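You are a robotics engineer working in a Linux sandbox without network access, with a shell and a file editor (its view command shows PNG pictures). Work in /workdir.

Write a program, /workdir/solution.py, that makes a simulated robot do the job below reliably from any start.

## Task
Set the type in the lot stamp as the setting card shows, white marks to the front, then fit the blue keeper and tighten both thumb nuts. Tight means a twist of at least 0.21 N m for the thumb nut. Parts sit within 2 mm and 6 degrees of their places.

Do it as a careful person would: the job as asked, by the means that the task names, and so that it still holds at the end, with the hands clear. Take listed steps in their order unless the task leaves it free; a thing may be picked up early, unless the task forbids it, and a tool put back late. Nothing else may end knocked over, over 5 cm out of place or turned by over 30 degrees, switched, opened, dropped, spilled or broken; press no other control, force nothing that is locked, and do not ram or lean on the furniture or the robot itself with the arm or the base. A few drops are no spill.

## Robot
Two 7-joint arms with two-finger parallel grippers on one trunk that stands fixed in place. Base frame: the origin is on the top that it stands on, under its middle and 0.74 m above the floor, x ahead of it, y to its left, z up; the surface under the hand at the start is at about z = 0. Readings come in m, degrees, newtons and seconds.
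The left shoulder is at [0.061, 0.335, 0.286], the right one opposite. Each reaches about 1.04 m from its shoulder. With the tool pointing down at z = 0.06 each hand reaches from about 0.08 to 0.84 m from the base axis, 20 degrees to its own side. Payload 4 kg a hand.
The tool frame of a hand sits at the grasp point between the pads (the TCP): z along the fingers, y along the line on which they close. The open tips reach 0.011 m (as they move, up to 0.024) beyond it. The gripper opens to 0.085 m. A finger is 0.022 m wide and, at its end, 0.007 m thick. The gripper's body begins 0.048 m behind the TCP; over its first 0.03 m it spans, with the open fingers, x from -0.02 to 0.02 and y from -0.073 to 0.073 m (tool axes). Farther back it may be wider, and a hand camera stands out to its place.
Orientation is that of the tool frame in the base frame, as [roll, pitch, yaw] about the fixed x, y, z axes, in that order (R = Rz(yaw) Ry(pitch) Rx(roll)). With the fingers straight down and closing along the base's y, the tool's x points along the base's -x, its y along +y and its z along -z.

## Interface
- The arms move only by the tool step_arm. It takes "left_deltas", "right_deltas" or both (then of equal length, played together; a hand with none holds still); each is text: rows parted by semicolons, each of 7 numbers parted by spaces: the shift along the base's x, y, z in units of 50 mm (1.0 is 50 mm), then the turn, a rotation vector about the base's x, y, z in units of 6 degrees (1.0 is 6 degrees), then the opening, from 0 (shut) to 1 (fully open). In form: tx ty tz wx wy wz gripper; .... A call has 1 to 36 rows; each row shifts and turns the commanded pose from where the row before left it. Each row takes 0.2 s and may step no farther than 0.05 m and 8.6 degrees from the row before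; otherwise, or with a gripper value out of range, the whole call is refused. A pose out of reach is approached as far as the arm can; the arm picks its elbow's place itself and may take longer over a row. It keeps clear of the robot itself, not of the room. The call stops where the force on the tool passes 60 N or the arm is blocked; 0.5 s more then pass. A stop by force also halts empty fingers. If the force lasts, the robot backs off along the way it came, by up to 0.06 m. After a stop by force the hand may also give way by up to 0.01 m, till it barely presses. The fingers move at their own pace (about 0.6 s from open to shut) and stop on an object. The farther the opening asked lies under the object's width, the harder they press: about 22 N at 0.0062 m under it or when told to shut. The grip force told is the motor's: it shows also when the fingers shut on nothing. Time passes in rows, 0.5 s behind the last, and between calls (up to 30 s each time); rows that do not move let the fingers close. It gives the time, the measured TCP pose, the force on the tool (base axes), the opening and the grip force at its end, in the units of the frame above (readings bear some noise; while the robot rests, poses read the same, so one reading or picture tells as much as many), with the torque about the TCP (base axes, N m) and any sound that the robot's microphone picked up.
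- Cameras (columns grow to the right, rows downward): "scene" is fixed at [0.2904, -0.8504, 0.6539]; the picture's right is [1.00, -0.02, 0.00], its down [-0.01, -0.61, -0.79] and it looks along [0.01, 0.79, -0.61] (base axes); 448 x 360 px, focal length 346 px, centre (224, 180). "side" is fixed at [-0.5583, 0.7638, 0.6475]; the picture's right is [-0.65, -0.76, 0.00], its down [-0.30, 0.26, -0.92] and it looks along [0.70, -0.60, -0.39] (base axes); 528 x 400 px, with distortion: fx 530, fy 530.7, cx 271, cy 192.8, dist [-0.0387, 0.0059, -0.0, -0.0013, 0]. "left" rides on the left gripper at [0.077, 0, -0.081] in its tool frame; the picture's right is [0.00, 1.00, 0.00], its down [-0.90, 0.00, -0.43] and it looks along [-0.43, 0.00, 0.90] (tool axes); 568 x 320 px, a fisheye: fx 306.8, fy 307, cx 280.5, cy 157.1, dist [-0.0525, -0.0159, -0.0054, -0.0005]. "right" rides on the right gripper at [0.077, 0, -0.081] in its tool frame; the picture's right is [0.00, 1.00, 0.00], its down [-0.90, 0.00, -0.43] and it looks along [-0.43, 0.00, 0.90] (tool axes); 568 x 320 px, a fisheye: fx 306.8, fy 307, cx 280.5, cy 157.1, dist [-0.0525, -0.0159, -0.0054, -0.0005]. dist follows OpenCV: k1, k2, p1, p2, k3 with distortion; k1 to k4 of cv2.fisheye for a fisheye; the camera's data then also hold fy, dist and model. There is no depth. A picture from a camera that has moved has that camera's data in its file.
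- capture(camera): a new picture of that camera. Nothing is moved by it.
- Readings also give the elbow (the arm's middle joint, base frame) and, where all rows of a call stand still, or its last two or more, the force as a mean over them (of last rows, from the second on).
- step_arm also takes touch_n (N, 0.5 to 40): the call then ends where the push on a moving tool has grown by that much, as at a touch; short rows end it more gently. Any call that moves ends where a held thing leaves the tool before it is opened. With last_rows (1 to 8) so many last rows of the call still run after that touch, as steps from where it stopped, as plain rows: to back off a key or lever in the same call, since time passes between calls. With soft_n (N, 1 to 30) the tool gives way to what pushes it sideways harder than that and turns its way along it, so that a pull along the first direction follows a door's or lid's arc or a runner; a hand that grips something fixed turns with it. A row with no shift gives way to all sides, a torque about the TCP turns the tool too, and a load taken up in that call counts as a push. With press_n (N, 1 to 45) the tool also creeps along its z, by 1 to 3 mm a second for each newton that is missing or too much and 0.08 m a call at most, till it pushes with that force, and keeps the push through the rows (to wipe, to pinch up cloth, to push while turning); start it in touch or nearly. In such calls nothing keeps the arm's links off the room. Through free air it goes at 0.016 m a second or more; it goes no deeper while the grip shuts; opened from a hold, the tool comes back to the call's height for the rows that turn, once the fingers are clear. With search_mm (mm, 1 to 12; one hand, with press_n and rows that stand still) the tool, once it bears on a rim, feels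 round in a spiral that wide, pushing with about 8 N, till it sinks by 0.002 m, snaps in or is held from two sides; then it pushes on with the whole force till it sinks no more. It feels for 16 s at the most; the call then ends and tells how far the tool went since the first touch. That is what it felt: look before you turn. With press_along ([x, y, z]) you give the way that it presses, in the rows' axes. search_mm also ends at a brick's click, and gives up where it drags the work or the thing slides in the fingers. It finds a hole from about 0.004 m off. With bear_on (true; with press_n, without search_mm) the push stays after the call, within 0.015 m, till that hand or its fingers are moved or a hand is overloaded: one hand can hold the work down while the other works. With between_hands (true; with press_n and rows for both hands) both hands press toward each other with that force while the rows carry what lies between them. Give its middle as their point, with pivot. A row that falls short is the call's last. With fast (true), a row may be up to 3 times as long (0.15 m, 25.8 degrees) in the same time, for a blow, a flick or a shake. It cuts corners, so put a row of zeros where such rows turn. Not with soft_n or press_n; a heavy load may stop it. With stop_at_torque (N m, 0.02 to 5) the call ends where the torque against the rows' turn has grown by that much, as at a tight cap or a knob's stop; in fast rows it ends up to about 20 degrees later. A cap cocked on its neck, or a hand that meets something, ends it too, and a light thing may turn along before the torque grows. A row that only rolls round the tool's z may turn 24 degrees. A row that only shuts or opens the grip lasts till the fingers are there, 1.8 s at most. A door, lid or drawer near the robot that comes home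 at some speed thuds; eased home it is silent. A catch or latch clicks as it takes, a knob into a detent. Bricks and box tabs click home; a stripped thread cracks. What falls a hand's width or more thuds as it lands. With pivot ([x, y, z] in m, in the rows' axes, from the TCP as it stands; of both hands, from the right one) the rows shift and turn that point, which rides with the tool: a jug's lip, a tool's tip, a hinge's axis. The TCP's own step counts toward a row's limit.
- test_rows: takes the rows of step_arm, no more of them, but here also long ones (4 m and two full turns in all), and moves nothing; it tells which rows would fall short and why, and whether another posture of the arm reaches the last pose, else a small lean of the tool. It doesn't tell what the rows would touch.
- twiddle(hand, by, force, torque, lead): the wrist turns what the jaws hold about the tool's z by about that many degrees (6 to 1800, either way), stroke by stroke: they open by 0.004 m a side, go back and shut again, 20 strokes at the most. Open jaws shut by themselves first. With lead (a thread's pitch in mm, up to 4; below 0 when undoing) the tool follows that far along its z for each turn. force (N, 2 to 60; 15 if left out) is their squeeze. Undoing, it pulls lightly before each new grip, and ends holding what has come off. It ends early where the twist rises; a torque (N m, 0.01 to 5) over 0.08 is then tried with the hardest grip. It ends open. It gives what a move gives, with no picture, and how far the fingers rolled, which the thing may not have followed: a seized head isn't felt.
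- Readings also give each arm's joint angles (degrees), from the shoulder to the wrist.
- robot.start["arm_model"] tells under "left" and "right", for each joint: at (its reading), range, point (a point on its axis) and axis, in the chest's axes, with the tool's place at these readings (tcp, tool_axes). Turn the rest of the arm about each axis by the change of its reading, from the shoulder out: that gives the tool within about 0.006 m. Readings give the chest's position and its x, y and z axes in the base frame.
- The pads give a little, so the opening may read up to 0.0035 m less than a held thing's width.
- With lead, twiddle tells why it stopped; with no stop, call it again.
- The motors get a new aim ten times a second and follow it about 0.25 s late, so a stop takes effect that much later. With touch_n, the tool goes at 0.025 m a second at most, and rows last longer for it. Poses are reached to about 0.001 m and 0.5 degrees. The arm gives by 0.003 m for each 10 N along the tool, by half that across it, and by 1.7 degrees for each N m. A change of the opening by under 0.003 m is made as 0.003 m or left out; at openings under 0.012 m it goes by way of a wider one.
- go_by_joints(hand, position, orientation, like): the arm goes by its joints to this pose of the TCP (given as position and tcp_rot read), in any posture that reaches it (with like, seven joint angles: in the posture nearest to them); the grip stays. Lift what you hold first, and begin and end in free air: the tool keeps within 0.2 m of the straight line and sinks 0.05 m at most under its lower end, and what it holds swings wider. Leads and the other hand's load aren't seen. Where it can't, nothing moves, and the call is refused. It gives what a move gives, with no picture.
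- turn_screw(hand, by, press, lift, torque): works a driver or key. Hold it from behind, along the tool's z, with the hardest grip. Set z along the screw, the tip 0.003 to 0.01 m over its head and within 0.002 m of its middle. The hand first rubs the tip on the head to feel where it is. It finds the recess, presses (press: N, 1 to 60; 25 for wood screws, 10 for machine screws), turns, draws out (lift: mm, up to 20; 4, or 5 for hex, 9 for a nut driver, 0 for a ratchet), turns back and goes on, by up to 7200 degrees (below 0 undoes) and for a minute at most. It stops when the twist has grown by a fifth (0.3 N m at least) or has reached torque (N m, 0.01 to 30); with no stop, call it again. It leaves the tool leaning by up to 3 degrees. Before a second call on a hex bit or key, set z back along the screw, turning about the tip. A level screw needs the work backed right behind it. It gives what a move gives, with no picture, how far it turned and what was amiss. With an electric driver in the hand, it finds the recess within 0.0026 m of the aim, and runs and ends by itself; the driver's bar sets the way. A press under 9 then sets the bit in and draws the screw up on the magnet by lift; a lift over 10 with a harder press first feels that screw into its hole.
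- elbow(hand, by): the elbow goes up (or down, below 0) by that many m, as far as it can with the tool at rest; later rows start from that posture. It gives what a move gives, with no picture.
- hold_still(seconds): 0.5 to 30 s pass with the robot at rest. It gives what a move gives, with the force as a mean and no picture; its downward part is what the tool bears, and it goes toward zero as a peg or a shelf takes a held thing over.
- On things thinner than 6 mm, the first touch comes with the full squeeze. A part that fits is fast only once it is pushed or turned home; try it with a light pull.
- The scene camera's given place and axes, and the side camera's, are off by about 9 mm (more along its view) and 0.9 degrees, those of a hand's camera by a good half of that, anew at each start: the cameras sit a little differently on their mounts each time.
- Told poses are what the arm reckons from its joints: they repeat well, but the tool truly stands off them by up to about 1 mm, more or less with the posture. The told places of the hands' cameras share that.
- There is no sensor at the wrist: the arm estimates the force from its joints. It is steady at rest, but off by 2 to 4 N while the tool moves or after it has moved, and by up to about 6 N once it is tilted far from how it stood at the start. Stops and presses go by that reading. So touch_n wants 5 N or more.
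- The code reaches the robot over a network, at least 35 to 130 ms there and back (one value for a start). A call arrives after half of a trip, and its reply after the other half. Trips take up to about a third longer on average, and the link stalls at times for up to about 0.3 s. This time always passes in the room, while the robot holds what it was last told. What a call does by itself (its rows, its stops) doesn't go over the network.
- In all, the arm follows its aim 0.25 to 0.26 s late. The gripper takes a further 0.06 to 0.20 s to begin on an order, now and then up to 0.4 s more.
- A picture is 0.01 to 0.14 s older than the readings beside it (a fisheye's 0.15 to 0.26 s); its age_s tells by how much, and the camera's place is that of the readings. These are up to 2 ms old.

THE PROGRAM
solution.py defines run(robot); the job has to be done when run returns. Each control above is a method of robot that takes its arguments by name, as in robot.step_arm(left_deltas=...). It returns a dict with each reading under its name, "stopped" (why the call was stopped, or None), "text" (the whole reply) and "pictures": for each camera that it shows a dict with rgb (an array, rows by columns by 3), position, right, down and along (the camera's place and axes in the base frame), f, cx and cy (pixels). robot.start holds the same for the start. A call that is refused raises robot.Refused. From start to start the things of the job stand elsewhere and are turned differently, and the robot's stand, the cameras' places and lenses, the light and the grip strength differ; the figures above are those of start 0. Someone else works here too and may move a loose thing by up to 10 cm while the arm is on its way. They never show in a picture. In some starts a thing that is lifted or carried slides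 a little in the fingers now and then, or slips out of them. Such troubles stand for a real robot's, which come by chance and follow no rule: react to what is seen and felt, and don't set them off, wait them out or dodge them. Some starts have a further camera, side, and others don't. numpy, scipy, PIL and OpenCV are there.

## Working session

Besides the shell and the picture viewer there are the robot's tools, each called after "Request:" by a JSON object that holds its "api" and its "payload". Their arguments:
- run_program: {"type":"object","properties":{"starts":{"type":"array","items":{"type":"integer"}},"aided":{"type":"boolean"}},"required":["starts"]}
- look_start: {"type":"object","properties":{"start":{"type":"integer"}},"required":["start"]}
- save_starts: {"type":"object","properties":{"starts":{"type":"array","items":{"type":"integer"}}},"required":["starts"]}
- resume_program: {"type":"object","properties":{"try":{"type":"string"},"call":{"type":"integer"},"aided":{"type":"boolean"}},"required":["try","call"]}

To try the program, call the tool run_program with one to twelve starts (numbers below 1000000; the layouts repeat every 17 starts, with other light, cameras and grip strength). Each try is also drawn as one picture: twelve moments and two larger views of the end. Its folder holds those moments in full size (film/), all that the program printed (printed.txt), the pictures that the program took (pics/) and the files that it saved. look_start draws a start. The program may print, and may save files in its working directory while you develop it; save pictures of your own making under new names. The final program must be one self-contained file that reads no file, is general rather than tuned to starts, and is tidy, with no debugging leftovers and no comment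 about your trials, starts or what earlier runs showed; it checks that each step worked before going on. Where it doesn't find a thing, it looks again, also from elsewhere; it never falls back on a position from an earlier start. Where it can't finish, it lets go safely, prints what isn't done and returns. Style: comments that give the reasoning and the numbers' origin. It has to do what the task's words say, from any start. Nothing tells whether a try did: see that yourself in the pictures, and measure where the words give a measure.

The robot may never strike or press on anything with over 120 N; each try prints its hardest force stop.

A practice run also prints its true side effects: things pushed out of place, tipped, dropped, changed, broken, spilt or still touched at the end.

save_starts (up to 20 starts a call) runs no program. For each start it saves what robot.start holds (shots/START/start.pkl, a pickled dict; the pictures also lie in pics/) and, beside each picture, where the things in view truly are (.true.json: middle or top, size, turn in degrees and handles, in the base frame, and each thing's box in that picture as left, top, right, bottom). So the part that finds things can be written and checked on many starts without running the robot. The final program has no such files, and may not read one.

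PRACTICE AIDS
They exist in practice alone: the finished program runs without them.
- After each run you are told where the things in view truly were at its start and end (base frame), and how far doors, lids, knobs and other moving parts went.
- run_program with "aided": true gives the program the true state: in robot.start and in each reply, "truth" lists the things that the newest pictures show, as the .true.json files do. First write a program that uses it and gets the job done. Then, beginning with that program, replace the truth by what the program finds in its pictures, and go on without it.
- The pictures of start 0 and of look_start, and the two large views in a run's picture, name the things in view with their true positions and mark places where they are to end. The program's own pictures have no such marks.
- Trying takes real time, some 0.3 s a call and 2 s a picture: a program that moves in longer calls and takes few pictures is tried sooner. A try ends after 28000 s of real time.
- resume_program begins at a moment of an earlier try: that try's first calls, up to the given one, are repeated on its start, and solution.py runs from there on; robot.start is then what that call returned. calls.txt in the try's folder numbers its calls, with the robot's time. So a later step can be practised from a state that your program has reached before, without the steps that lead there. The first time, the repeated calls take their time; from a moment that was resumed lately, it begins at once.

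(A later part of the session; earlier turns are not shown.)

Request:
{"api": "run_program", "payload": {"starts": [2,4,6,9,11,15], "aided": true}}

```text
start 2: the program ran to its end; ended at 3058 s after 1558 calls; force stops 0; side effects: none; picture: runs/060_start2/film.png
truly, at the start (base frame, m): letter p type middle [0.405, -0.288, 0.027], turned -90.0 degrees; figure seven type middle [0.405, 0.354, 0.027], turned -90.0 degrees; brass spacer middle [0.341, -0.463, 0.017], turned 83.0 degrees; figure two type middle [0.295, 0.312, 0.027], turned -90.0 degrees; figure five type middle [0.295, 0.186, 0.027], turned -90.0 degrees; figure four type middle [0.295, 0.228, 0.027], turned -90.0 degrees; figure three type middle [0.295, 0.27, 0.027], turned -90.0 degrees; brass spacer middle [0.484, -0.338, 0.017], turned 83.0 degrees; letter g type middle [0.405, 0.228, 0.027], turned -90.0 degrees; letter r type middle [0.405, -0.33, 0.027], turned -90.0 degrees; letter k type middle [0.405, -0.246, 0.027], turned -90.0 degrees; figure one type middle [0.295, 0.354, 0.027], turned -90.0 degrees; keeper plate middle [0.166, 0.009, 0.004], turned 84.0 degrees; thumb nut middle [0.278, -0.147, 0.008], turned -53.0 degrees; thumb nut middle [0.329, -0.236, 0.008], turned -44.0 degrees; setting card middle [0.563, 0.087, 0.133], turned -95.0 degrees
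truly, at the end (base frame, m): letter p type middle [0.375, -0.124, 0.039], turned -90.0 degrees; figure seven type middle [0.375, -0.107, 0.039], turned -90.0 degrees; brass spacer middle [0.375, -0.005, 0.037], turned 89.0 degrees; figure two type middle [0.375, -0.073, 0.039], turned -90.0 degrees; figure five type middle [0.375, -0.056, 0.039], turned -89.0 degrees; figure four type middle [0.375, -0.039, 0.039], turned -90.0 degrees; figure three type middle [0.375, -0.022, 0.039], turned -90.0 degrees; brass spacer middle [0.375, -0.09, 0.037], turned 90.0 degrees; letter g type middle [0.375, 0.013, 0.039], turned -91.0 degrees; letter r type middle [0.375, 0.029, 0.039], turned -90.0 degrees; letter k type middle [0.375, 0.047, 0.039], turned -90.0 degrees; figure one type middle [0.375, 0.063, 0.039], turned -90.0 degrees; keeper plate middle [0.375, -0.03, 0.05], turned 90.0 degrees; thumb nut middle [0.375, 0.092, 0.062], turned -167.0 degrees; thumb nut middle [0.375, -0.152, 0.062], turned 47.0 degrees; type chase middle [0.375, -0.03, 0.033], turned -90.0 degrees
Trying again for pocket 1: the piece of type has slipped out of the fingers.
Trying again for pocket 3: the piece of type has slipped out of the fingers.
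Trying again for pocket 3: the piece of type has slipped out of the fingers.
Trying again for pocket 3: the piece of type has slipped out of the fingers.
Trying again for pocket 3: the piece of type has slipped out of the fingers.
Trying again for pocket 3: the piece of type has slipped out of the fingers.
Trying again for pocket 4: the piece of type has slipped out of the fingers.
Trying again for pocket 6: the piece of type has slipped out of the fingers.
Trying again for pocket 6: the piece of type has slipped out of the fingers.
Trying again for pocket 6: the piece of type has slipped out of the fingers.
Trying again for pocket 12: the piece of type has slipped out of the fingers.
Trying again for pocket 12: the piece of type has slipped out of the fingers.
Trying again for the right thumb nut: the thumb nut has slipped out of the fingers.
Trying again for the right thumb nut: the thumb nut has slipped out of the fingers.
Trying again for the right thumb nut: the thumb nut has slipped out of the fingers.
The stamp is set, the keeper is on and both nuts are tight.

start 4: the program ran to its end; ended at 4137 s after 2183 calls; force stops 0; side effects: none; picture: runs/060_start4/film.png
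truly, at the start (base frame, m): letter p type middle [0.355, -0.238, 0.027], turned -90.0 degrees; figure seven type middle [0.355, 0.404, 0.027], turned -90.0 degrees; brass spacer middle [0.204, -0.197, 0.017], turned 75.0 degrees; figure two type middle [0.245, 0.362, 0.027], turned -90.0 degrees; figure five type middle [0.245, 0.236, 0.027], turned -90.0 degrees; figure four type middle [0.245, 0.278, 0.027], turned -90.0 degrees; figure three type middle [0.245, 0.32, 0.027], turned -90.0 degrees; brass spacer middle [0.202, -0.316, 0.017], turned 81.0 degrees; letter g type middle [0.355, 0.278, 0.027], turned -90.0 degrees; letter r type middle [0.355, -0.28, 0.027], turned -90.0 degrees; letter k type middle [0.355, -0.196, 0.027], turned -90.0 degrees; figure one type middle [0.245, 0.404, 0.027], turned -90.0 degrees; keeper plate middle [0.127, -0.087, 0.004], turned 100.0 degrees; thumb nut middle [0.26, -0.137, 0.008], turned -98.0 degrees; thumb nut middle [0.267, -0.26, 0.008], turned 0.0 degrees; setting card middle [0.526, 0.008, 0.133], turned -92.0 degrees
truly, at the end (base frame, m): letter p type middle [0.324, -0.073, 0.039], turned -90.0 degrees; figure seven type middle [0.325, -0.057, 0.039], turned -90.0 degrees; brass spacer middle [0.325, 0.046, 0.037], turned -90.0 degrees; figure two type middle [0.325, -0.022, 0.039], turned -89.0 degrees; figure five type middle [0.324, -0.005, 0.039], turned -90.0 degrees; figure four type middle [0.325, 0.012, 0.039], turned -90.0 degrees; figure three type middle [0.324, 0.028, 0.039], turned -90.0 degrees; brass spacer middle [0.324, -0.04, 0.037], turned -90.0 degrees; letter g type middle [0.325, 0.062, 0.039], turned -91.0 degrees; letter r type middle [0.325, 0.079, 0.039], turned -91.0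 degrees; letter k type middle [0.324, 0.097, 0.039], turned -90.0 degrees; figure one type middle [0.325, 0.114, 0.039], turned -90.0 degrees; keeper plate middle [0.325, 0.02, 0.05], turned 90.0 degrees; thumb nut middle [0.325, -0.102, 0.062], turned 146.0 degrees; type chase middle [0.325, 0.02, 0.033], turned -90.0 degrees; setting card middle [0.526, 0.008, 0.133], turned -92.0 degrees
Trying again for pocket 1: the piece of type has slipped out of the fingers.
Trying again for pocket 3: the piece of type has slipped out of the fingers.
Trying again for pocket 3: the piece of type has slipped out of the fingers.
   REFUSED go_by_joints it found no way there; nothing moved
Trying again for pocket 3: the piece of type has slipped out of the fingers.
Trying again for pocket 3: the fingers did not close on the piece of type.
Trying again for pocket 3: the piece of type has slipped out of the fingers.
Trying again for pocket 3: the piece of type has slipped out of the fingers.
Trying again for pocket 3: the piece of type has slipped out of the fingers.
Trying again for pocket 3: the piece of type has slipped out of the fingers.
Trying again for pocket 3: the piece of type has slipped out of the fingers.
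Trying again for pocket 3: the piece of type has slipped out of the fingers.
Trying again for pocket 3: the piece of type has slipped out of the fingers.
Trying again for pocket 3: the piece of type has slipped out of the fingers.
Trying again for pocket 4: the piece of type has slipped out of the fingers.
Trying again for pocket 4: the piece of type has slipped out of the fingers.
Trying again for pocket 4: the piece of type has slipped out of the fingers.
Trying again for pocket 4: the piece of type has slipped out of the fingers.
Trying again for pocket 4: the piece of type has slipped out of the fingers.
Trying again for pocket 4: the piece of type has slipped out of the fingers.
Trying again for pocket 4: the piece of type has slipped out of the fingers.
Trying again for pocket 4: the piece of type has slipped out of the fingers.
Trying again for pocket 4: the piece of type has slipped out of the fingers.
Trying again for pocket 4: the piece of type has slipped out of the fingers.
Trying again for pocket 7: the piece of type has slipped.
Trying again for pocket 11: the piece of type has slipped out of the fingers.
Trying again for pocket 11: the piece of type has slipped out of the fingers.
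Trying again for pocket 12: the piece of type has slipped.
While freeing the hand: the piece of type has slipped out of the fingers.
Trying again for pocket 12: the piece of type has slipped out of the fingers.
The stamp is set, the keeper is on and both nuts are tight.

start 6: the program ran to its end; ended at 2712 s after 1326 calls; force stops 0; side effects: none; picture: runs/060_start6/film.png
truly, at the start (base frame, m): letter p type middle [0.405, -0.338, 0.027], turned -90.0 degrees; figure seven type middle [0.405, 0.304, 0.027], turned -90.0 degrees; brass spacer middle [0.482, -0.084, 0.017], turned -50.0 degrees; figure two type middle [0.295, 0.262, 0.027], turned -90.0 degrees; figure five type middle [0.295, 0.136, 0.027], turned -90.0 degrees; figure four type middle [0.295, 0.178, 0.027], turned -90.0 degrees; figure three type middle [0.295, 0.22, 0.027], turned -90.0 degrees; brass spacer middle [0.354, -0.323, 0.017], turned 102.0 degrees; letter g type middle [0.405, 0.178, 0.027], turned -90.0 degrees; letter r type middle [0.405, -0.38, 0.027], turned -90.0 degrees; letter k type middle [0.405, -0.296, 0.027], turned -90.0 degrees; figure one type middle [0.295, 0.304, 0.027], turned -90.0 degrees; keeper plate middle [0.246, -0.075, 0.004], turned -67.0 degrees; thumb nut middle [0.227, -0.249, 0.008], turned -115.0 degrees; thumb nut middle [0.215, -0.355, 0.008], turned -67.0 degrees; letter j type middle [0.405, 0.136, 0.027], turned -90.0 degrees
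truly, at the end (base frame, m): letter p type middle [0.375, -0.173, 0.039], turned -90.0 degrees; figure seven type middle [0.375, -0.156, 0.039], turned -90.0 degrees; brass spacer middle [0.375, -0.139, 0.037], turned 90.0 degrees; figure two type middle [0.375, -0.122, 0.039], turned -90.0 degrees; figure five type middle [0.375, -0.105, 0.039], turned -90.0 degrees; figure four type middle [0.375, -0.089, 0.039], turned -90.0 degrees; figure three type middle [0.375, -0.071, 0.039], turned -90.0 degrees; brass spacer middle [0.375, -0.054, 0.037], turned -90.0 degrees; letter g type middle [0.375, -0.037, 0.039], turned -90.0 degrees; letter r type middle [0.375, -0.02, 0.039], turned -90.0 degrees; letter k type middle [0.375, -0.003, 0.039], turned -90.0 degrees; figure one type middle [0.375, 0.014, 0.039], turned -90.0 degrees; keeper plate middle [0.375, -0.079, 0.05], turned 90.0 degrees; thumb nut middle [0.375, 0.042, 0.062], turned 137.0 degrees; thumb nut middle [0.375, -0.202, 0.062], turned 172.0 degrees; type chase middle [0.375, -0.08, 0.033], turned -90.0 degrees
Trying again for pocket 6: the piece of type has slipped out of the fingers.
Trying again for pocket 9: the piece of type has slipped out of the fingers.
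Trying again for pocket 9: the piece of type has slipped out of the fingers.
Trying again for pocket 9: the piece of type has slipped out of the fingers.
Trying again for pocket 9: the piece of type has slipped out of the fingers.
Trying again for pocket 9: the piece of type has slipped out of the fingers.
Trying again for pocket 9: the piece of type has slipped out of the fingers.
Trying again for pocket 9: the piece of type has slipped out of the fingers.
Trying again for pocket 9: the piece of type has slipped out of the fingers.
Trying again for pocket 11: the piece of type has slipped out of the fingers.
Trying again for pocket 12: the piece of type has slipped out of the fingers.
The stamp is set, the keeper is on and both nuts are tight.

start 9: the program ran to its end; ended at 4712 s after 2408 calls; force stops 0; side effects: none; picture: runs/060_start9/film.png
truly, at the start (base frame, m): letter p type middle [0.405, -0.238, 0.027], turned -90.0 degrees; figure seven type middle [0.405, 0.404, 0.027], turned -90.0 degrees; brass spacer middle [0.443, 0.013, 0.017], turned 113.0 degrees; figure two type middle [0.295, 0.362, 0.027], turned -90.0 degrees; figure five type middle [0.295, 0.236, 0.027], turned -90.0 degrees; figure four type middle [0.295, 0.278, 0.027], turned -90.0 degrees; figure three type middle [0.295, 0.32, 0.027], turned -90.0 degrees; brass spacer middle [0.284, -0.151, 0.017], turned 125.0 degrees; letter g type middle [0.405, 0.278, 0.027], turned -90.0 degrees; letter r type middle [0.405, -0.28, 0.027], turned -90.0 degrees; letter k type middle [0.405, -0.196, 0.027], turned -90.0 degrees; figure one type middle [0.295, 0.404, 0.027], turned -90.0 degrees; keeper plate middle [0.207, 0.044, 0.004], turned -70.0 degrees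; thumb nut middle [0.234, -0.19, 0.008], turned -114.0 degrees; thumb nut middle [0.264, -0.269, 0.008], turned -61.0 degrees; setting card middle [0.619, -0.093, 0.133], turned -94.0 degrees
truly, at the end (base frame, m): letter p type middle [0.375, -0.073, 0.039], turned -90.0 degrees; figure seven type middle [0.375, -0.056, 0.039], turned -90.0 degrees; brass spacer middle [0.375, 0.046, 0.037], turned 90.0 degrees; figure two type middle [0.375, -0.022, 0.039], turned -89.0 degrees; figure five type middle [0.375, -0.006, 0.039], turned -90.0 degrees; figure four type middle [0.375, 0.012, 0.039], turned -90.0 degrees; figure three type middle [0.375, 0.029, 0.039], turned -90.0 degrees; brass spacer middle [0.375, -0.039, 0.037], turned -90.0 degrees; letter g type middle [0.375, 0.063, 0.039], turned -90.0 degrees; letter r type middle [0.375, 0.08, 0.039], turned -90.0 degrees; letter k type middle [0.375, 0.097, 0.039], turned -90.0 degrees; figure one type middle [0.375, 0.113, 0.039], turned -90.0 degrees; keeper plate middle [0.375, 0.02, 0.05], turned 90.0 degrees; thumb nut middle [0.375, 0.142, 0.062], turned 119.0 degrees; thumb nut middle [0.375, -0.102, 0.062], turned -171.0 degrees; type chase middle [0.375, 0.02, 0.033], turned -90.0 degrees
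Trying again for pocket 1: the piece of type has slipped out of the fingers.
Trying again for pocket 1: the piece of type has slipped out of the fingers.
Trying again for pocket 1: the piece of type has slipped out of the fingers.
Trying again for pocket 1: the piece of type has slipped out of the fingers.
Trying again for pocket 1: the piece of type has slipped out of the fingers.
Trying again for pocket 1: the piece of type has slipped out of the fingers.
Trying again for pocket 2: the piece of type has slipped out of the fingers.
Trying again for pocket 2: the piece of type has slipped out of the fingers.
Trying again for pocket 2: the piece of type has slipped out of the fingers.
Trying again for pocket 2: the piece of type has slipped out of the fingers.
Trying again for pocket 2: the piece of type has slipped out of the fingers.
Trying again for pocket 2: the piece of type has slipped out of the fingers.
Trying again for pocket 2: the piece of type has slipped out of the fingers.
Trying again for pocket 6: the piece of type has slipped out of the fingers.
Trying again for pocket 6: the piece of type has slipped out of the fingers.
Trying again for pocket 7: the piece of type has slipped out of the fingers.
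Trying again for pocket 7: the piece of type has slipped out of the fingers.
Trying again for pocket 7: the piece of type has slipped out of the fingers.
Trying again for pocket 7: the piece of type has slipped out of the fingers.
Trying again for pocket 7: the piece of type has slipped out of the fingers.
Trying again for pocket 7: the piece of type has slipped out of the fingers.
Trying again for pocket 7: the piece of type has slipped out of the fingers.
Trying again for pocket 8: the piece of type has slipped out of the fingers.
Trying again for pocket 11: the piece of type has slipped out of the fingers.
Trying again for pocket 11: the piece of type has slipped out of the fingers.
Trying again for pocket 11: the piece of type has slipped out of the fingers.
The stamp is set, the keeper is on and both nuts are tight.

start 11: the program ran to its end; ended at 2056 s after 1195 calls; force stops 0; side effects: none; picture: runs/060_start11/film.png
truly, at the start (base frame, m): letter p type middle [0.405, -0.388, 0.027], turned -90.0 degrees; figure seven type middle [0.405, 0.254, 0.027], turned -90.0 degrees; brass spacer middle [0.263, -0.245, 0.014], turned -168.0 degrees; figure two type middle [0.295, 0.212, 0.027], turned -90.0 degrees; figure five type middle [0.295, 0.086, 0.027], turned -90.0 degrees; figure four type middle [0.295, 0.128, 0.027], turned -90.0 degrees; figure three type middle [0.295, 0.17, 0.027], turned -90.0 degrees; brass spacer middle [0.455, -0.308, 0.017], turned -28.0 degrees; letter g type middle [0.405, 0.128, 0.027], turned -90.0 degrees; letter r type middle [0.405, -0.43, 0.027], turned -90.0 degrees; letter k type middle [0.405, -0.346, 0.027], turned -90.0 degrees; figure one type middle [0.295, 0.254, 0.027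], turned -90.0 degrees; keeper plate middle [0.257, -0.187, 0.004], turned -78.0 degrees; thumb nut middle [0.171, -0.244, 0.008], turned -98.0 degrees; thumb nut middle [0.207, -0.431, 0.008], turned -86.0 degrees; setting card middle [0.589, -0.101, 0.133], turned -92.0 degrees
truly, at the end (base frame, m): letter p type middle [0.405, -0.388, 0.027], turned -90.0 degrees; figure seven type middle [0.405, 0.254, 0.027], turned -90.0 degrees; brass spacer middle [0.263, -0.245, 0.014], turned -168.0 degrees; figure two type middle [0.295, 0.212, 0.027], turned -90.0 degrees; figure five type middle [0.295, 0.086, 0.027], turned -90.0 degrees; figure four type middle [0.294, 0.127, 0.027], turned -89.0 degrees; figure three type middle [0.295, 0.17, 0.027], turned -90.0 degrees; brass spacer middle [0.455, -0.308, 0.017], turned -28.0 degrees; letter g type middle [0.335, 0.186, 0.01], turned -31.0 degrees; letter r type middle [0.375, -0.071, 0.039], turned -90.0 degrees; letter k type middle [0.375, -0.054, 0.039], turned -89.0 degrees; figure one type middle [0.375, -0.036, 0.039], turned -90.0 degrees; keeper plate middle [0.257, -0.187, 0.004], turned -78.0 degrees; thumb nut middle [0.171, -0.244, 0.008], turned -98.0 degrees; thumb nut middle [0.207, -0.431, 0.008], turned -86.0 degrees; letter f type middle [0.405, 0.17, 0.027], turned -90.0 degrees
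Trying again for pocket 3: the piece of type has slipped out of the fingers.
Trying again for pocket 4: the piece of type has slipped out of the fingers.
Trying again for pocket 4: the piece of type has slipped out of the fingers.
Trying again for pocket 4: the piece of type has slipped out of the fingers.
Trying again for pocket 4: the piece of type has slipped out of the fingers.
Trying again for pocket 4: there is no way to take the piece of type.
Trying again for pocket 4: there is no way to take the piece of type.
Trying again for pocket 4: there is no way to take the piece of type.
Trying again for pocket 4: there is no way to take the piece of type.
Trying again for pocket 4: there is no way to take the piece of type.
Trying again for pocket 4: there is no way to take the piece of type.
Trying again for pocket 4: there is no way to take the piece of type.
Trying again for pocket 4: there is no way to take the piece of type.
Trying again for pocket 4: the piece of type has slipped out of the fingers.
Trying again for pocket 4: the piece of type has slipped out of the fingers.
Trying again for pocket 4: the piece of type has slipped out of the fingers.
Trying again for pocket 4: there is no way to take the piece of type.
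Trying again for pocket 4: there is no way to take the piece of type.
Trying again for pocket 4: there is no way to take the piece of type.
Trying again for pocket 4: there is no way to take the piece of type.
Trying again for pocket 4: there is no way to take the piece of type.
Trying again for pocket 4: there is no way to take the piece of type.
Trying again for pocket 4: there is no way to take the piece of type.
Trying again for pocket 4: there is no way to take the piece of type.
Trying again for pocket 4: there is no way to take the piece of type.
Trying again for pocket 4: there is no way to take the piece of type.
Trying again for pocket 4: there is no way to take the piece of type.
Trying again for pocket 4: there is no way to take the piece of type.
Trying again for pocket 4: there is no way to take the piece of type.
Trying again for pocket 4: there is no way to take the piece of type.
Trying again for pocket 4: there is no way to take the piece of type.
Stopped, because the piece of type could not be fitted. Not done: pocket 4, pocket 5, pocket 6, pocket 7, pocket 8, pocket 9, pocket 10, pocket 11, pocket 12, the keeper, the left thumb nut, the right thumb nut.

start 15: the program ran to its end; ended at 2992 s after 1588 calls; force stops 0; side effects: none; picture: runs/060_start15/film.png
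truly, at the start (base frame, m): letter p type middle [0.405, -0.288, 0.027], turned -90.0 degrees; figure seven type middle [0.405, 0.354, 0.027], turned -90.0 degrees; brass spacer middle [0.214, -0.26, 0.017], turned -127.0 degrees; figure two type middle [0.295, 0.312, 0.027], turned -90.0 degrees; figure five type middle [0.295, 0.186, 0.027], turned -90.0 degrees; figure four type middle [0.295, 0.228, 0.027], turned -90.0 degrees; figure three type middle [0.295, 0.27, 0.027], turned -90.0 degrees; brass spacer middle [0.368, -0.533, 0.017], turned 165.0 degrees; letter g type middle [0.405, 0.228, 0.027], turned -90.0 degrees; letter r type middle [0.405, -0.33, 0.027], turned -90.0 degrees; letter k type middle [0.405, -0.246, 0.027], turned -90.0 degrees; figure one type middle [0.295, 0.354, 0.027], turned -90.0 degrees; keeper plate middle [0.209, -0.014, 0.004], turned 97.0 degrees; thumb nut middle [0.309, -0.23, 0.008], turned -116.0 degrees; thumb nut middle [0.318, -0.35, 0.008], turned 173.0 degrees; setting card middle [0.59, 0.033, 0.133], turned -100.0 degrees
truly, at the end (base frame, m): letter p type middle [0.375, -0.123, 0.039], turned -91.0 degrees; figure seven type middle [0.375, -0.107, 0.039], turned -90.0 degrees; brass spacer middle [0.375, -0.004, 0.037], turned 90.0 degrees; figure two type middle [0.375, -0.072, 0.039], turned -90.0 degrees; figure five type middle [0.375, -0.055, 0.039], turned -90.0 degrees; figure four type middle [0.375, -0.038, 0.039], turned -90.0 degrees; figure three type middle [0.375, -0.021, 0.039], turned -90.0 degrees; brass spacer middle [0.375, -0.089, 0.037], turned 90.0 degrees; letter g type middle [0.375, 0.013, 0.039], turned -89.0 degrees; letter r type middle [0.375, 0.029, 0.039], turned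 -90.0 degrees; letter k type middle [0.375, 0.047, 0.039], turned -90.0 degrees; figure one type middle [0.375, 0.064, 0.039], turned -90.0 degrees; keeper plate middle [0.375, -0.03, 0.05], turned -90.0 degrees; thumb nut middle [0.375, 0.092, 0.062], turned 131.0 degrees; thumb nut middle [0.375, -0.152, 0.062], turned -116.0 degrees; type chase middle [0.375, -0.03, 0.033], turned -90.0 degrees
Trying again for pocket 2: the piece of type has slipped out of the fingers.
Trying again for pocket 2: the piece of type has slipped out of the fingers.
Trying again for pocket 2: the piece of type has slipped out of the fingers.
Trying again for pocket 2: the piece of type has slipped out of the fingers.
Trying again for pocket 2: the piece of type has slipped out of the fingers.
Trying again for pocket 3: the piece of type has slipped out of the fingers.
Trying again for pocket 3: the piece of type has slipped out of the fingers.
Trying again for pocket 3: the piece of type has slipped out of the fingers.
Trying again for pocket 4: the piece of type has slipped out of the fingers.
Trying again for pocket 4: the piece of type has slipped out of the fingers.
Trying again for pocket 6: the piece of type has slipped.
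Trying again for pocket 6: the piece of type has slipped out of the fingers.
Trying again for pocket 8: the piece of type has slipped out of the fingers.
Trying again for pocket 8: the piece of type has slipped out of the fingers.
Trying again for pocket 11: the piece of type has slipped out of the fingers.
Trying again for pocket 11: the piece of type has slipped out of the fingers.
Trying again for pocket 11: the piece of type has slipped out of the fingers.
Trying again for pocket 11: the piece of type has slipped.
Trying again for pocket 12: the piece of type has slipped out of the fingers.
Trying again for the right thumb nut: the thumb nut has slipped out of the fingers.
The stamp is set, the keeper is on and both nuts are tight.
```

```bash
cd /workdir; grep -n "DROP\|next_move\|>>>\|recognise\|identify\|roll_call" runs/060_start11/trace.txt | cut -c1-190 | sed -n 20,110p
```

```text
118: 585.5 #342 recognise TYPE n=2 cov 0.70 sup 0.73 (-257.5 29.4 8.0|-1.6 0.0)
119: 596.4 #346 recognise TYPE n=3 cov 0.72 sup 0.69 (-257.6 29.6 8.0|-0.7 0.0)
120: 609.4 #350 recognise TYPE n=4 cov 0.72 sup 0.67 (-257.6 29.5 8.0|1.1 0.0)
127: 627.6 #354 identify (-257.5 29.5 8.0|0.6 0.0) False
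128: 627.6 #354 next_move == pocket 4 piece of type right 0/0 
132: 650.1 #368 DROP at (-257.1 30.1 86.6|2.7 0.1)
134: 651.5 #369 >>> Trying again for pocket 4: the piece of type has slipped out of the fingers.
151: 690.3 #390 roll_call missing []
155: 716.6 #407 recognise TYPE n=2 cov 0.97 sup 0.96 (-289.0 -49.6 7.0|-147.8 90.0)
159: 716.6 #407 next_move == pocket 4 piece of type right 30/60 DETOUR
162: 739.8 #418 DROP at (-289.4 -50.4 18.4|-12.7 90.0)
164: 741.2 #419 >>> Trying again for pocket 4: the piece of type has slipped out of the fingers.
181: 779.1 #439 roll_call missing []
185: 805.2 #456 recognise TYPE n=2 cov 0.97 sup 0.97 (-289.5 -50.4 7.0|-143.8 90.0)
189: 805.2 #456 next_move == pocket 4 piece of type right 30/60 DETOUR
193: 829.3 #468 DROP at (-289.5 -51.1 116.5|-98.9 90.0)
195: 830.7 #469 >>> Trying again for pocket 4: the piece of type has slipped out of the fingers.
213: 870.0 #490 roll_call missing []
217: 896.2 #507 recognise TYPE n=2 cov 0.97 sup 0.85 (-270.3 -49.4 7.0|169.5 90.0)
221: 896.2 #507 next_move TROUBLE there is no way to take the piece of type
222: 896.2 #507 >>> Trying again for pocket 4: there is no way to take the piece of type.
230: 952.1 #535 recognise TYPE n=2 cov 0.98 sup 0.86 (-270.6 -49.4 7.0|169.4 90.0)
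234: 952.1 #535 next_move TROUBLE there is no way to take the piece of type
235: 952.1 #535 >>> Trying again for pocket 4: there is no way to take the piece of type.
242: 999.2 #560 recognise TYPE n=2 cov 0.97 sup 0.80 (-270.4 -49.7 7.0|169.3 90.0)
246: 999.2 #560 next_move TROUBLE there is no way to take the piece of type
247: 999.2 #560 >>> Trying again for pocket 4: there is no way to take the piece of type.
254:1045.5 #584 recognise TYPE n=2 cov 0.97 sup 0.88 (-270.9 -49.2 7.0|169.2 90.0)
258:1045.5 #584 next_move TROUBLE there is no way to take the piece of type
259:1045.5 #584 >>> Trying again for pocket 4: there is no way to take the piece of type.
266:1092.4 #609 recognise TYPE n=2 cov 0.98 sup 0.84 (-270.6 -49.2 7.0|169.5 90.0)
270:1092.4 #609 next_move TROUBLE there is no way to take the piece of type
271:1092.4 #609 >>> Trying again for pocket 4: there is no way to take the piece of type.
278:1139.2 #634 recognise TYPE n=2 cov 0.98 sup 0.81 (-270.3 -49.3 7.0|169.3 90.0)
282:1139.2 #634 next_move TROUBLE there is no way to take the piece of type
283:1139.2 #634 >>> Trying again for pocket 4: there is no way to take the piece of type.
290:1185.7 #659 recognise TYPE n=2 cov 0.98 sup 0.82 (-270.5 -49.3 7.0|169.5 90.0)
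294:1185.7 #659 next_move TROUBLE there is no way to take the piece of type
295:1185.7 #659 >>> Trying again for pocket 4: there is no way to take the piece of type.
302:1232.4 #684 recognise TYPE n=2 cov 0.99 sup 0.85 (-270.5 -49.5 7.0|169.5 90.0)
306:1232.4 #684 next_move TROUBLE there is no way to take the piece of type
307:1232.4 #684 >>> Trying again for pocket 4: there is no way to take the piece of type.
313:1277.1 #708 recognise TYPE n=2 cov 0.97 sup 0.88 (-271.1 -49.3 7.0|168.5 90.0)
317:1277.1 #708 next_move == pocket 4 piece of type left 45/45 DETOUR
321:1312.8 #722 DROP at (-270.6 -50.3 92.8|33.6 90.1)
323:1314.2 #723 >>> Trying again for pocket 4: the piece of type has slipped out of the fingers.
346:1344.1 #748 roll_call missing []
350:1363.6 #764 recognise TYPE n=2 cov 0.92 sup 0.82 (-274.8 -35.7 3.4|86.6 51.9)
351:1381.4 #770 recognise TYPE n=3 cov 0.92 sup 0.75 (-274.3 -35.8 3.9|90.5 52.5)
355:1381.4 #770 next_move == pocket 4 piece of type left 7/45 DETOUR
359:1424.4 #784 DROP at (-275.9 -34.7 82.0|90.6 52.6)
361:1425.8 #785 >>> Trying again for pocket 4: the piece of type has slipped out of the fingers.
378:1449.2 #804 roll_call missing []
382:1468.8 #820 recognise TYPE n=2 cov 0.69 sup 0.81 (-273.4 -65.6 33.1|86.8 145.6)
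383:1484.6 #825 recognise TYPE n=3 cov 0.74 sup 0.74 (-273.3 -65.7 33.6|90.5 145.9)
387:1484.6 #825 next_move == pocket 4 piece of type left 11/45 DETOUR
390:1507.2 #836 DROP at (-273.0 -67.7 62.7|91.0 145.9)
392:1508.5 #837 >>> Trying again for pocket 4: the piece of type has slipped out of the fingers.
414:1540.2 #860 roll_call missing []
418:1559.7 #876 recognise TYPE n=2 cov 0.84 sup 0.82 (-332.8 -29.9 10.0|58.9 90.0)
422:1559.7 #876 next_move TROUBLE there is no way to take the piece of type
423:1559.7 #876 >>> Trying again for pocket 4: there is no way to take the piece of type.
429:1592.2 #897 recognise TYPE n=2 cov 0.85 sup 0.76 (-332.7 -29.8 10.0|58.8 90.0)
433:1592.2 #897 next_move TROUBLE there is no way to take the piece of type
434:1592.2 #897 >>> Trying again for pocket 4: there is no way to take the piece of type.
440:1623.9 #918 recognise TYPE n=2 cov 0.84 sup 0.78 (-332.9 -29.2 10.0|58.9 90.0)
444:1623.9 #918 next_move TROUBLE there is no way to take the piece of type
445:1623.9 #918 >>> Trying again for pocket 4: there is no way to take the piece of type.
451:1656.1 #939 recognise TYPE n=2 cov 0.85 sup 0.80 (-332.7 -29.6 10.0|58.9 90.0)
455:1656.1 #939 next_move TROUBLE there is no way to take the piece of type
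456:1656.1 #939 >>> Trying again for pocket 4: there is no way to take the piece of type.
462:1689.0 #960 recognise TYPE n=2 cov 0.85 sup 0.80 (-332.7 -30.3 10.0|59.5 90.0)
466:1689.0 #960 next_move TROUBLE there is no way to take the piece of type
467:1689.0 #960 >>> Trying again for pocket 4: there is no way to take the piece of type.
473:1721.8 #981 recognise TYPE n=2 cov 0.85 sup 0.79 (-332.6 -29.7 10.0|58.8 90.0)
477:1721.8 #981 next_move TROUBLE there is no way to take the piece of type
478:1721.8 #981 >>> Trying again for pocket 4: there is no way to take the piece of type.
484:1755.0 #1002 recognise TYPE n=2 cov 0.86 sup 0.78 (-332.7 -29.8 10.0|59.1 90.0)
488:1755.0 #1002 next_move TROUBLE there is no way to take the piece of type
489:1755.0 #1002 >>> Trying again for pocket 4: there is no way to take the piece of type.
495:1788.3 #1023 recognise TYPE n=2 cov 0.85 sup 0.78 (-332.6 -29.6 10.0|59.5 90.0)
499:1788.3 #1023 next_move TROUBLE there is no way to take the piece of type
500:1788.3 #1023 >>> Trying again for pocket 4: there is no way to take the piece of type.
506:1821.3 #1044 recognise TYPE n=2 cov 0.84 sup 0.78 (-332.6 -29.4 10.0|59.3 90.0)
510:1821.3 #1044 next_move TROUBLE there is no way to take the piece of type
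511:1821.3 #1044 >>> Trying again for pocket 4: there is no way to take the piece of type.
517:1854.2 #1065 recognise TYPE n=2 cov 0.85 sup 0.81 (-332.7 -29.9 10.0|59.3 90.0)
521:1854.2 #1065 next_move TROUBLE there is no way to take the piece of type
522:1854.2 #1065 >>> Trying again for pocket 4: there is no way to take the piece of type.
528:1886.6 #1086 recognise TYPE n=2 cov 0.86 sup 0.80 (-332.7 -29.6 10.0|58.9 90.0)
532:1886.6 #1086 next_move TROUBLE there is no way to take the piece of type
```

```bash
cd /workdir; cat src/60_grasp.py src/40_room.py
```

```text
# --------------------------------------------------------------------------
# Ways to hold a part, and the choice between them
# --------------------------------------------------------------------------

PAD_HALF = 0.011        # half a finger's width
SLACK = 0.009           # how much wider than the part the jaws come down
TIP_GAP = 0.0016        # between fingertips and bench: the tool is within 1 mm of its reading
MOST_SLANT = 66         # degrees; any flatter, and the wrist would touch the bench
LEAST_BITE = 60         # square millimetres on each pad; the grasp that sets type has 130
CHANGE_OF_HANDS = 2.0   # what it costs to call in the other arm; 10 degrees of lean cost 1


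Grasp = collections.namedtuple("Grasp", "tool width")    # the tool's pose in the part's frame


def grasp_at(x, z, tilt, width):
    """The grasp with the fingertips' middle at (x, 0, z) of the part's frame. A positive tilt,
    about the closing line, raises the camera."""
    return Grasp(shift(x, 0, z) @ DOWN @ turn(Y, tilt) @ shift(z=-tip_reach(width)), width)


def kept_above(grasp, frame, level):
    """The grasp, drawn back till the fingertips' corners are above level with the part there."""
    tool = frame @ grasp.tool
    corners = [(x, y, tip_reach(grasp.width)) for x in (-PAD_HALF, PAD_HALF)
               for y in (-grasp.width / 2 - 0.012, grasp.width / 2 + 0.012)]
    short = max(level - carry(tool, corners)[:, 2].min(), 0)
    return Grasp(inverse(frame) @ drawn_back(tool, short), grasp.width)


def setting_grasps(shape):
    """Grasps with which a part can be put in its final place."""
    if shape is NUT:
        # By its upper half: with the nut home, the turning fingers pass 3 mm over the type.
        return [grasp_at(0, 0.008, 0, NUT_WIDTH)]
    if shape is KEEPER:
        return [kept_above(grasp_at(0, 0, tilt, KEEPER_WIDTH), np.eye(4), TIP_GAP)
                for tilt in (0, -10, -20)]
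    # Across the row, the camera over the pockets still empty. The fingers end 2.4 mm above
    # the chase and 2 mm short of the neighbour's shank, whose face is 10 mm from the middle.
    grasps = []
    for tilt in (0, -8, 8, -16, 16):
        x = PAD_HALF * (np.cos(np.radians(tilt)) + np.tan(np.radians(max(tilt, 0)))) - 0.008
        grasps.append(kept_above(grasp_at(x, 0, tilt, SHANK[1]), np.eye(4), 0.015))
    return grasps


def moving_grasps(part, reach=0.03, skew=0):
    """Every grasp worth trying on a part that may lie anyhow: across it or from end to end,
    from all round, at the pads' middle or nearer their edges, with the tips more or less deep.
    The keeper is taken up to reach from its middle. skew turns the hand about the vertical."""
    shape = part.shape
    turns = [turn(Z, side) for side in range(0, 360, {NUT: 30, KEEPER: 180}.get(shape, 90))]
    turns += [turn(X, 90), turn(X, -90)] * (shape in (TYPE, SPACER))
    turns = turn(part.frame[2, :3], skew) @ turns
    asides, depths = (-0.006, 0, 0.006), (0.006, 0)
    if shape is KEEPER:
        # It is so thin that tips which reach only to its middle ride up over its edges.
        asides, depths = np.arange(-reach, reach + 0.01, 0.03), (0.006,)
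    for axes, tilt, x, depth in itertools.product(turns, range(0, 360, 15),
                                                  sorted(asides, key=abs), depths):
        width = round(np.ptp(shape.corners @ axes[:3, 1]), 3)
        grasp = Grasp(pose(shape.middle) @ axes @ turn(Y, tilt) @ DOWN
                      @ shift(x, 0, depth - tip_reach(width)), width)
        if slant(part.frame @ grasp.tool) < MOST_SLANT:
            yield kept_above(grasp, part.frame, shape.span(part.frame)[0] + TIP_GAP)


def bite(shape, grasp, depth=0.001):
    """The area, in square millimetres, that each pad covers of the part at that depth."""
    pad = lattice((0, 0), PAD_HALF - 0.001, 0.002, [0])[:, [0, 2, 1]]
    pad += (tip_reach(grasp.width) - PAD_HALF) * Z
    return min(4 * (shape.distance(carry(grasp.tool, pad + y * Y)) < 0).sum()
               for y in (grasp.width / 2 - depth, depth - grasp.width / 2))


def likenesses(shape):
    """The turns that leave a part looking the same."""
    if shape is TYPE:
        return [np.eye(4)]
    return [turn(Z, angle) for angle in range(0, 360, 30 if shape is NUT else 180)]


def slant(tool):
    return 180 - lean(tool)


def drawn_back(tool, height):
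    """The tool raised by height, within the plane of its pads."""
    up = Z - tool[2, 1] * tool[:3, 1]
    return pose(up * height / up[2]) @ tool


def overhead(tool, least=0.04):
    """The tool drawn back to the height at which it crosses the bench."""
    return drawn_back(tool, max(LOW - tool[2, 3], least))


class Move:
    """One arm takes a part with a grasp and puts it down at goal."""

    def __init__(self, arm, part, grasp, goal, cost=0.0):
        self.arm, self.part, self.grasp, self.goal = arm, part, grasp, goal
        self.pick, self.place = part.frame @ grasp.tool, goal @ grasp.tool
        self.cost = (cost + (slant(self.pick) + slant(self.place)) / 20
                     + CHANGE_OF_HANDS * (arm is not arm.room.worker))

    def crowding(self, tool):
        """The cost of the open hand's way down to a pose: the fingers need a millimetre of
        room and like five; the rest of the hand, whose size is less sure, likes twenty."""
        way = [drawn_back(tool, height) for height in (0, 0.01, 0.025, 0.045, 0.07)]
        gap = self.arm.clearance(way, self.grasp.width + SLACK, [self.part], loaded=False)
        if gap < 0.001:
            return np.inf
        body = self.arm.room.clearance(carry(tool, HAND_BODY), [self.part])
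        return 2 * max(0, 1 - gap / 0.005) + 2 * max(0, 1 - body / 0.02)

    def strain(self, tool):
        """The cost of the arm's coming down on a pose: the more the nearer that is to poses that
        it has failed at, and endless after two failures or out of reach."""
        doubt = sum(np.exp(-(norm(move) / 0.05) ** 2 - (norm(spin) / 0.7) ** 2)
                    for move, spin in (difference(end, tool) for end in self.arm.dead_ends))
        joints = None if doubt > 1.5 else self.arm.posture([overhead(tool), tool])
        if joints is None:
            return np.inf
        # To bend backward the wrist must pass through straight, where few ways lead.
        return 4 * doubt + 5 * (joints[5] < 0)


def cheapest(moves, outlook=lambda goal: 0):
    """The cheapest of the moves that has room and is in reach; None if there is none. outlook
    tells the cost of what must follow. These tests are slow, so each is made only when a move's
    turn has come, and is then kept."""
    costs = {}
    queue = sorted((move.cost, index, 0) for index, move in enumerate(moves))
    while queue:
        cost, index, done = heapq.heappop(queue)
        move = moves[index]
        tool = move.place if done % 2 or move.arm.load else move.pick
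        # Room is a matter of a millimetre, reach of a centimetre.
        if done < 2:
            test, frame, key = move.crowding, tool, (move.grasp.width, *tool.round(4).flat)
        elif done < 4:
            test, frame, key = move.strain, tool, (move.arm, *tool.round(2).flat)
        elif done == 4:
            test, frame, key = outlook, move.goal, tuple(move.goal.flat)
        else:
            return move
        if key not in costs:
            costs[key] = test(frame)
        if costs[key] < np.inf:
            heapq.heappush(queue, (cost + costs[key], index, done + 1))
    return None


def direct_move(room, part, goal):
    """The easiest move that takes an upright part straight to its goal; None if there is none."""
    return cheapest([Move(arm, part, Grasp(same @ tool, width), goal @ inverse(same))
                     for arm in room.hands for tool, width in setting_grasps(part.shape)
                     for same in likenesses(part.shape)])


def free_spots(room, part):
    """Upright poses on the bench in front of the chase, with room for the hand all round:
    the best place, and the next best that lie well apart, each with four headings."""
    rated = []
    for x, y in itertools.product(np.arange(-0.2, 0.21, 0.04), np.arange(-0.26, -0.07, 0.02)):
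        spot = levelled(room.chase.frame @ shift(x, y))
        points = carry(spot, part.shape.corners) * (1, 1, 0) + 0.004 * Z
        points = np.linspace(points, points.mean(0), 8)
        gap = min(thing.distance(points).min() for thing in room.obstacles if thing is not part)
        reach = [norm(spot[:3, 3] - arm.foot) for arm in room.arms]
        # With the tool upright an arm works best from 0.3 to 0.6 m off its foot.
        awkward = sum(max(0.3 - r, r - 0.6, 0) for r in reach)
        if gap > 0.015:
            rated.append((20 * max(0.045 - gap, 0) + 3 * awkward + apart(spot, part.frame), spot))
    spots = []
    for _, spot in sorted(rated, key=lambda entry: entry[0]):
        if all(apart(spot, other) > 0.07 for other in spots):
            spots.append(spot)
    sides = (0, 180) if part.shape is KEEPER else (0, 90, 180, 270)
    return [spot @ turn(Z, side) for spot in spots[:3] for side in sides]


def on_bench(shape, attitude):
    """The frame of a shape that is turned like attitude and rests over the origin."""
    frame = pose(rotation=attitude[:3, :3]) @ shift(*-shape.middle)
    return shift(z=-shape.span(frame)[0]) @ frame


def bench_moves(room, part, attitudes, cost=0):
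    """The moves that put a part on a free spot in one of these attitudes."""
    shape, spots, moves = part.shape, free_spots(room, part), []
    picks = list(moving_grasps(part))
    for attitude in attitudes:
        stance = on_bench(shape, attitude)
        for grasp in picks:
            if slant(stance @ grasp.tool) < MOST_SLANT:
                grasp = kept_above(grasp, stance, TIP_GAP)
                area = bite(shape, grasp)
                moves += [Move(arm, part, grasp, spot @ stance, cost + 100 / area + rank / 20)
                          for rank, spot in enumerate(spots) for arm in room.hands
                          if area >= LEAST_BITE]
    return moves


def detour(room, part, goal):
    """The easiest move that puts a part on a free spot, for a better grasp from there. Camera
    and wrist keep the hand within 35 degrees one way and 65 the other, so it turns a part by a
    quarter at most: one that is head down or hemmed in is first laid on its side."""
    standing = [np.eye(4)]
    lying = [turn(axis, way) for axis in (X, Y) for way in (90, -90) if part.shape is not KEEPER]

    def outlook(frame):
        last, cost = part.frame, 0
        for way in (0, 180)[:1 + (part.tumbled and lean(frame) < 10)]:
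            room.note(part, frame @ turn(Z, way))
            if lean(part.frame) < 10:
                cost += 8 / (1 + part.tumbled) * (direct_move(room, part, goal) is None)
            else:
                cost += 20 * (cheapest(bench_moves(room, part, standing)) is None)
        room.note(part, last)
        return cost

    # Laying it down costs the move that stands it up again, which is 6 or more, and a risk.
    return cheapest(bench_moves(room, part, standing)
                    + bench_moves(room, part, lying, 20 if part.set_aside else 10), outlook)


def drag(room, part, goal):
    """The easiest move that slides a part over the bench, out of a corner where it cannot be
    lifted. As the bench bears its weight, the keeper may be taken by an end for that, and a
    small part askew, by its edges."""
    def gaps(frame):
        outline = carry(frame, part.shape.points)
        return np.array([thing.distance(outline).min() for thing in others])

    def outlook(frame):
        last = part.frame
        room.note(part, frame)
        ready = lean(frame) < 10 and can_rise(room, part) and direct_move(room, part, goal)
        room.note(part, last)
        return 0 if ready else 8 + 100 * max(0.06 - gaps(frame).min(), 0)

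    others = [thing for thing in room.obstacles if thing is not part]
    # The fingers stand out 14 mm from the part, so it is not to close in on anything past that.
    least = np.minimum(gaps(part.frame), 0.016) - 0.001
    ends = [pose(carry(turn(Z, bearing), length * X)) @ part.frame
            for length in (0.04, 0.07, 0.1) for bearing in range(0, 360, 30)]
    ends = [end for end in ends
            if all((gaps(step) > least).all() for step in between(part.frame, end, 0.01, 1))]
    moves = []
    for skew in (0,) if part.shape is KEEPER else (0, 15, -15, 30, -30, 45):
        for grasp in moving_grasps(part, 0.12, skew):
            area = bite(part.shape, grasp, grasp.width / 2 if skew else 0.001)
            moves += [Move(arm, part, grasp, end,
                           100 / area + 10 * norm(grasp.tool[:2, 3]) + abs(skew) / 5)
                      for end in ends for arm in room.hands if area >= LEAST_BITE]
    return cheapest(moves, outlook)


def can_rise(room, part):
    """Whether a part can go straight up: the trunk's plate juts out over the bench."""
    below, above = (room.trunk.distance(carry(at_height(part.frame, z), part.shape.points)).min()
                    for z in (0.02, 0.09))
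    return above > min(0.008, below - 0.001)


# --------------------------------------------------------------------------
# What is known of the bench
# --------------------------------------------------------------------------

class Room:
    def __init__(self, robot):
        self.robot, self.readings = robot, dict(robot.start)
        self.walls = []         # tall things that the arm's links must miss too
        self.things = []        # the parts on the bench
        self.type = []          # every piece of type, whether its place is known or not
        self.chase = None
        self.fitted = {}        # the parts that are in the stamp, with their frames in its frame
        self.overview = []      # pictures from high up
        self.worker = None      # the arm that moved last
        self.arms = [Arm(self, "left"), Arm(self, "right")]
        # As the hand cameras show it: a plate on a pedestal, a mast that leans back from
        # that, and the columns that the arms stand on.
        self.trunk = Thing(Shape(
            [((-0.12, -0.03, 0.088), (0.075, 0.03, 0.109)),
             ((-0.3, -0.025, 0.1), (0.03, 0.025, 0.8))],
            [(0, 0, 0.049, 0, 0.09)] + [(*arm.foot[:2], 0.046, 0, 0.29) for arm in self.arms]),
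            np.eye(4))

    def ask(self, control, **arguments):
        """Call the robot and keep its newest readings."""
        try:
            reply = getattr(self.robot, control)(**arguments)
        except self.robot.Refused as refusal:
            raise Trouble(f"{control} was refused: {refusal}") from None
        self.readings.update(reply)
        return reply

    @property
    def hands(self):
        """The arms that can be used, the one at work first."""
        arms = [arm for arm in self.arms if arm.calibrated] or self.arms
        return sorted(arms, key=lambda arm: arm is not self.worker)

    @property
    def loose_type(self):
        return [piece for piece in self.type if piece not in self.fitted]

    def forget(self, part):
        """The part is no longer at rest where it was."""
        part.origin = part.frame
        self.things = [thing for thing in self.things if thing is not part]

    def note(self, part, frame):
        """The part is at rest there."""
        self.forget(part)
        part.frame = frame
        self.things.append(part)

    def chase_looks(self, frame):
        """The chase's outline, its finer edges and what hides them, if it is at frame.
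        Once the row is full its pockets mislead, and once the keeper is on, that is what shows."""
        inside = [Thing(part.shape, frame @ local) for part, local in self.fitted.items()
                  if part.shape is not KEEPER]
        if len(self.fitted) > len(POCKETS):
            return COVERED_CHASE, COVERED_CHASE, inside
        return CHASE_OUTLINE, CHASE if len(inside) < len(POCKETS) else FULL_CHASE, inside

    def move_chase(self, frame):
        """The chase stands loose, and what is fitted goes with it."""
        self.chase.frame = frame
        for part, local in self.fitted.items():
            part.frame = frame @ local

    @property
    def obstacles(self):
        return [self.trunk, *self.walls, *self.things]

    def around(self, part):
        """The things that are near enough to hide some of a part."""
        return [thing for thing in self.obstacles
                if thing is not part and thing.distance(part.middle) < 0.15]

    def clearance(self, points, ignore=()):
        """The least distance of the points from the bench and what stands on it."""
        points = points.reshape(-1, 3)
        # The bench is level and flat, so a millimetre and a half over it is as good as five.
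        lowest = points[:, 2].min()
        least = lowest + 0.0036 if lowest > 0.0014 else 0.0
        least = min(least, self.trunk.distance(points).min() - 0.012)
        for wall in self.walls:
            least = min(least, wall.distance(points).min() - 0.003)
        low = points[points[:, 2] < STUD_TOP + 0.04]
        for thing in self.things:
            near = low[norm(low[:, :2] - thing.middle[:2], axis=1) < thing.shape.radius + 0.04]
            if len(near) and thing not in ignore:
                least = min(least, thing.distance(near).min())
        return least
```

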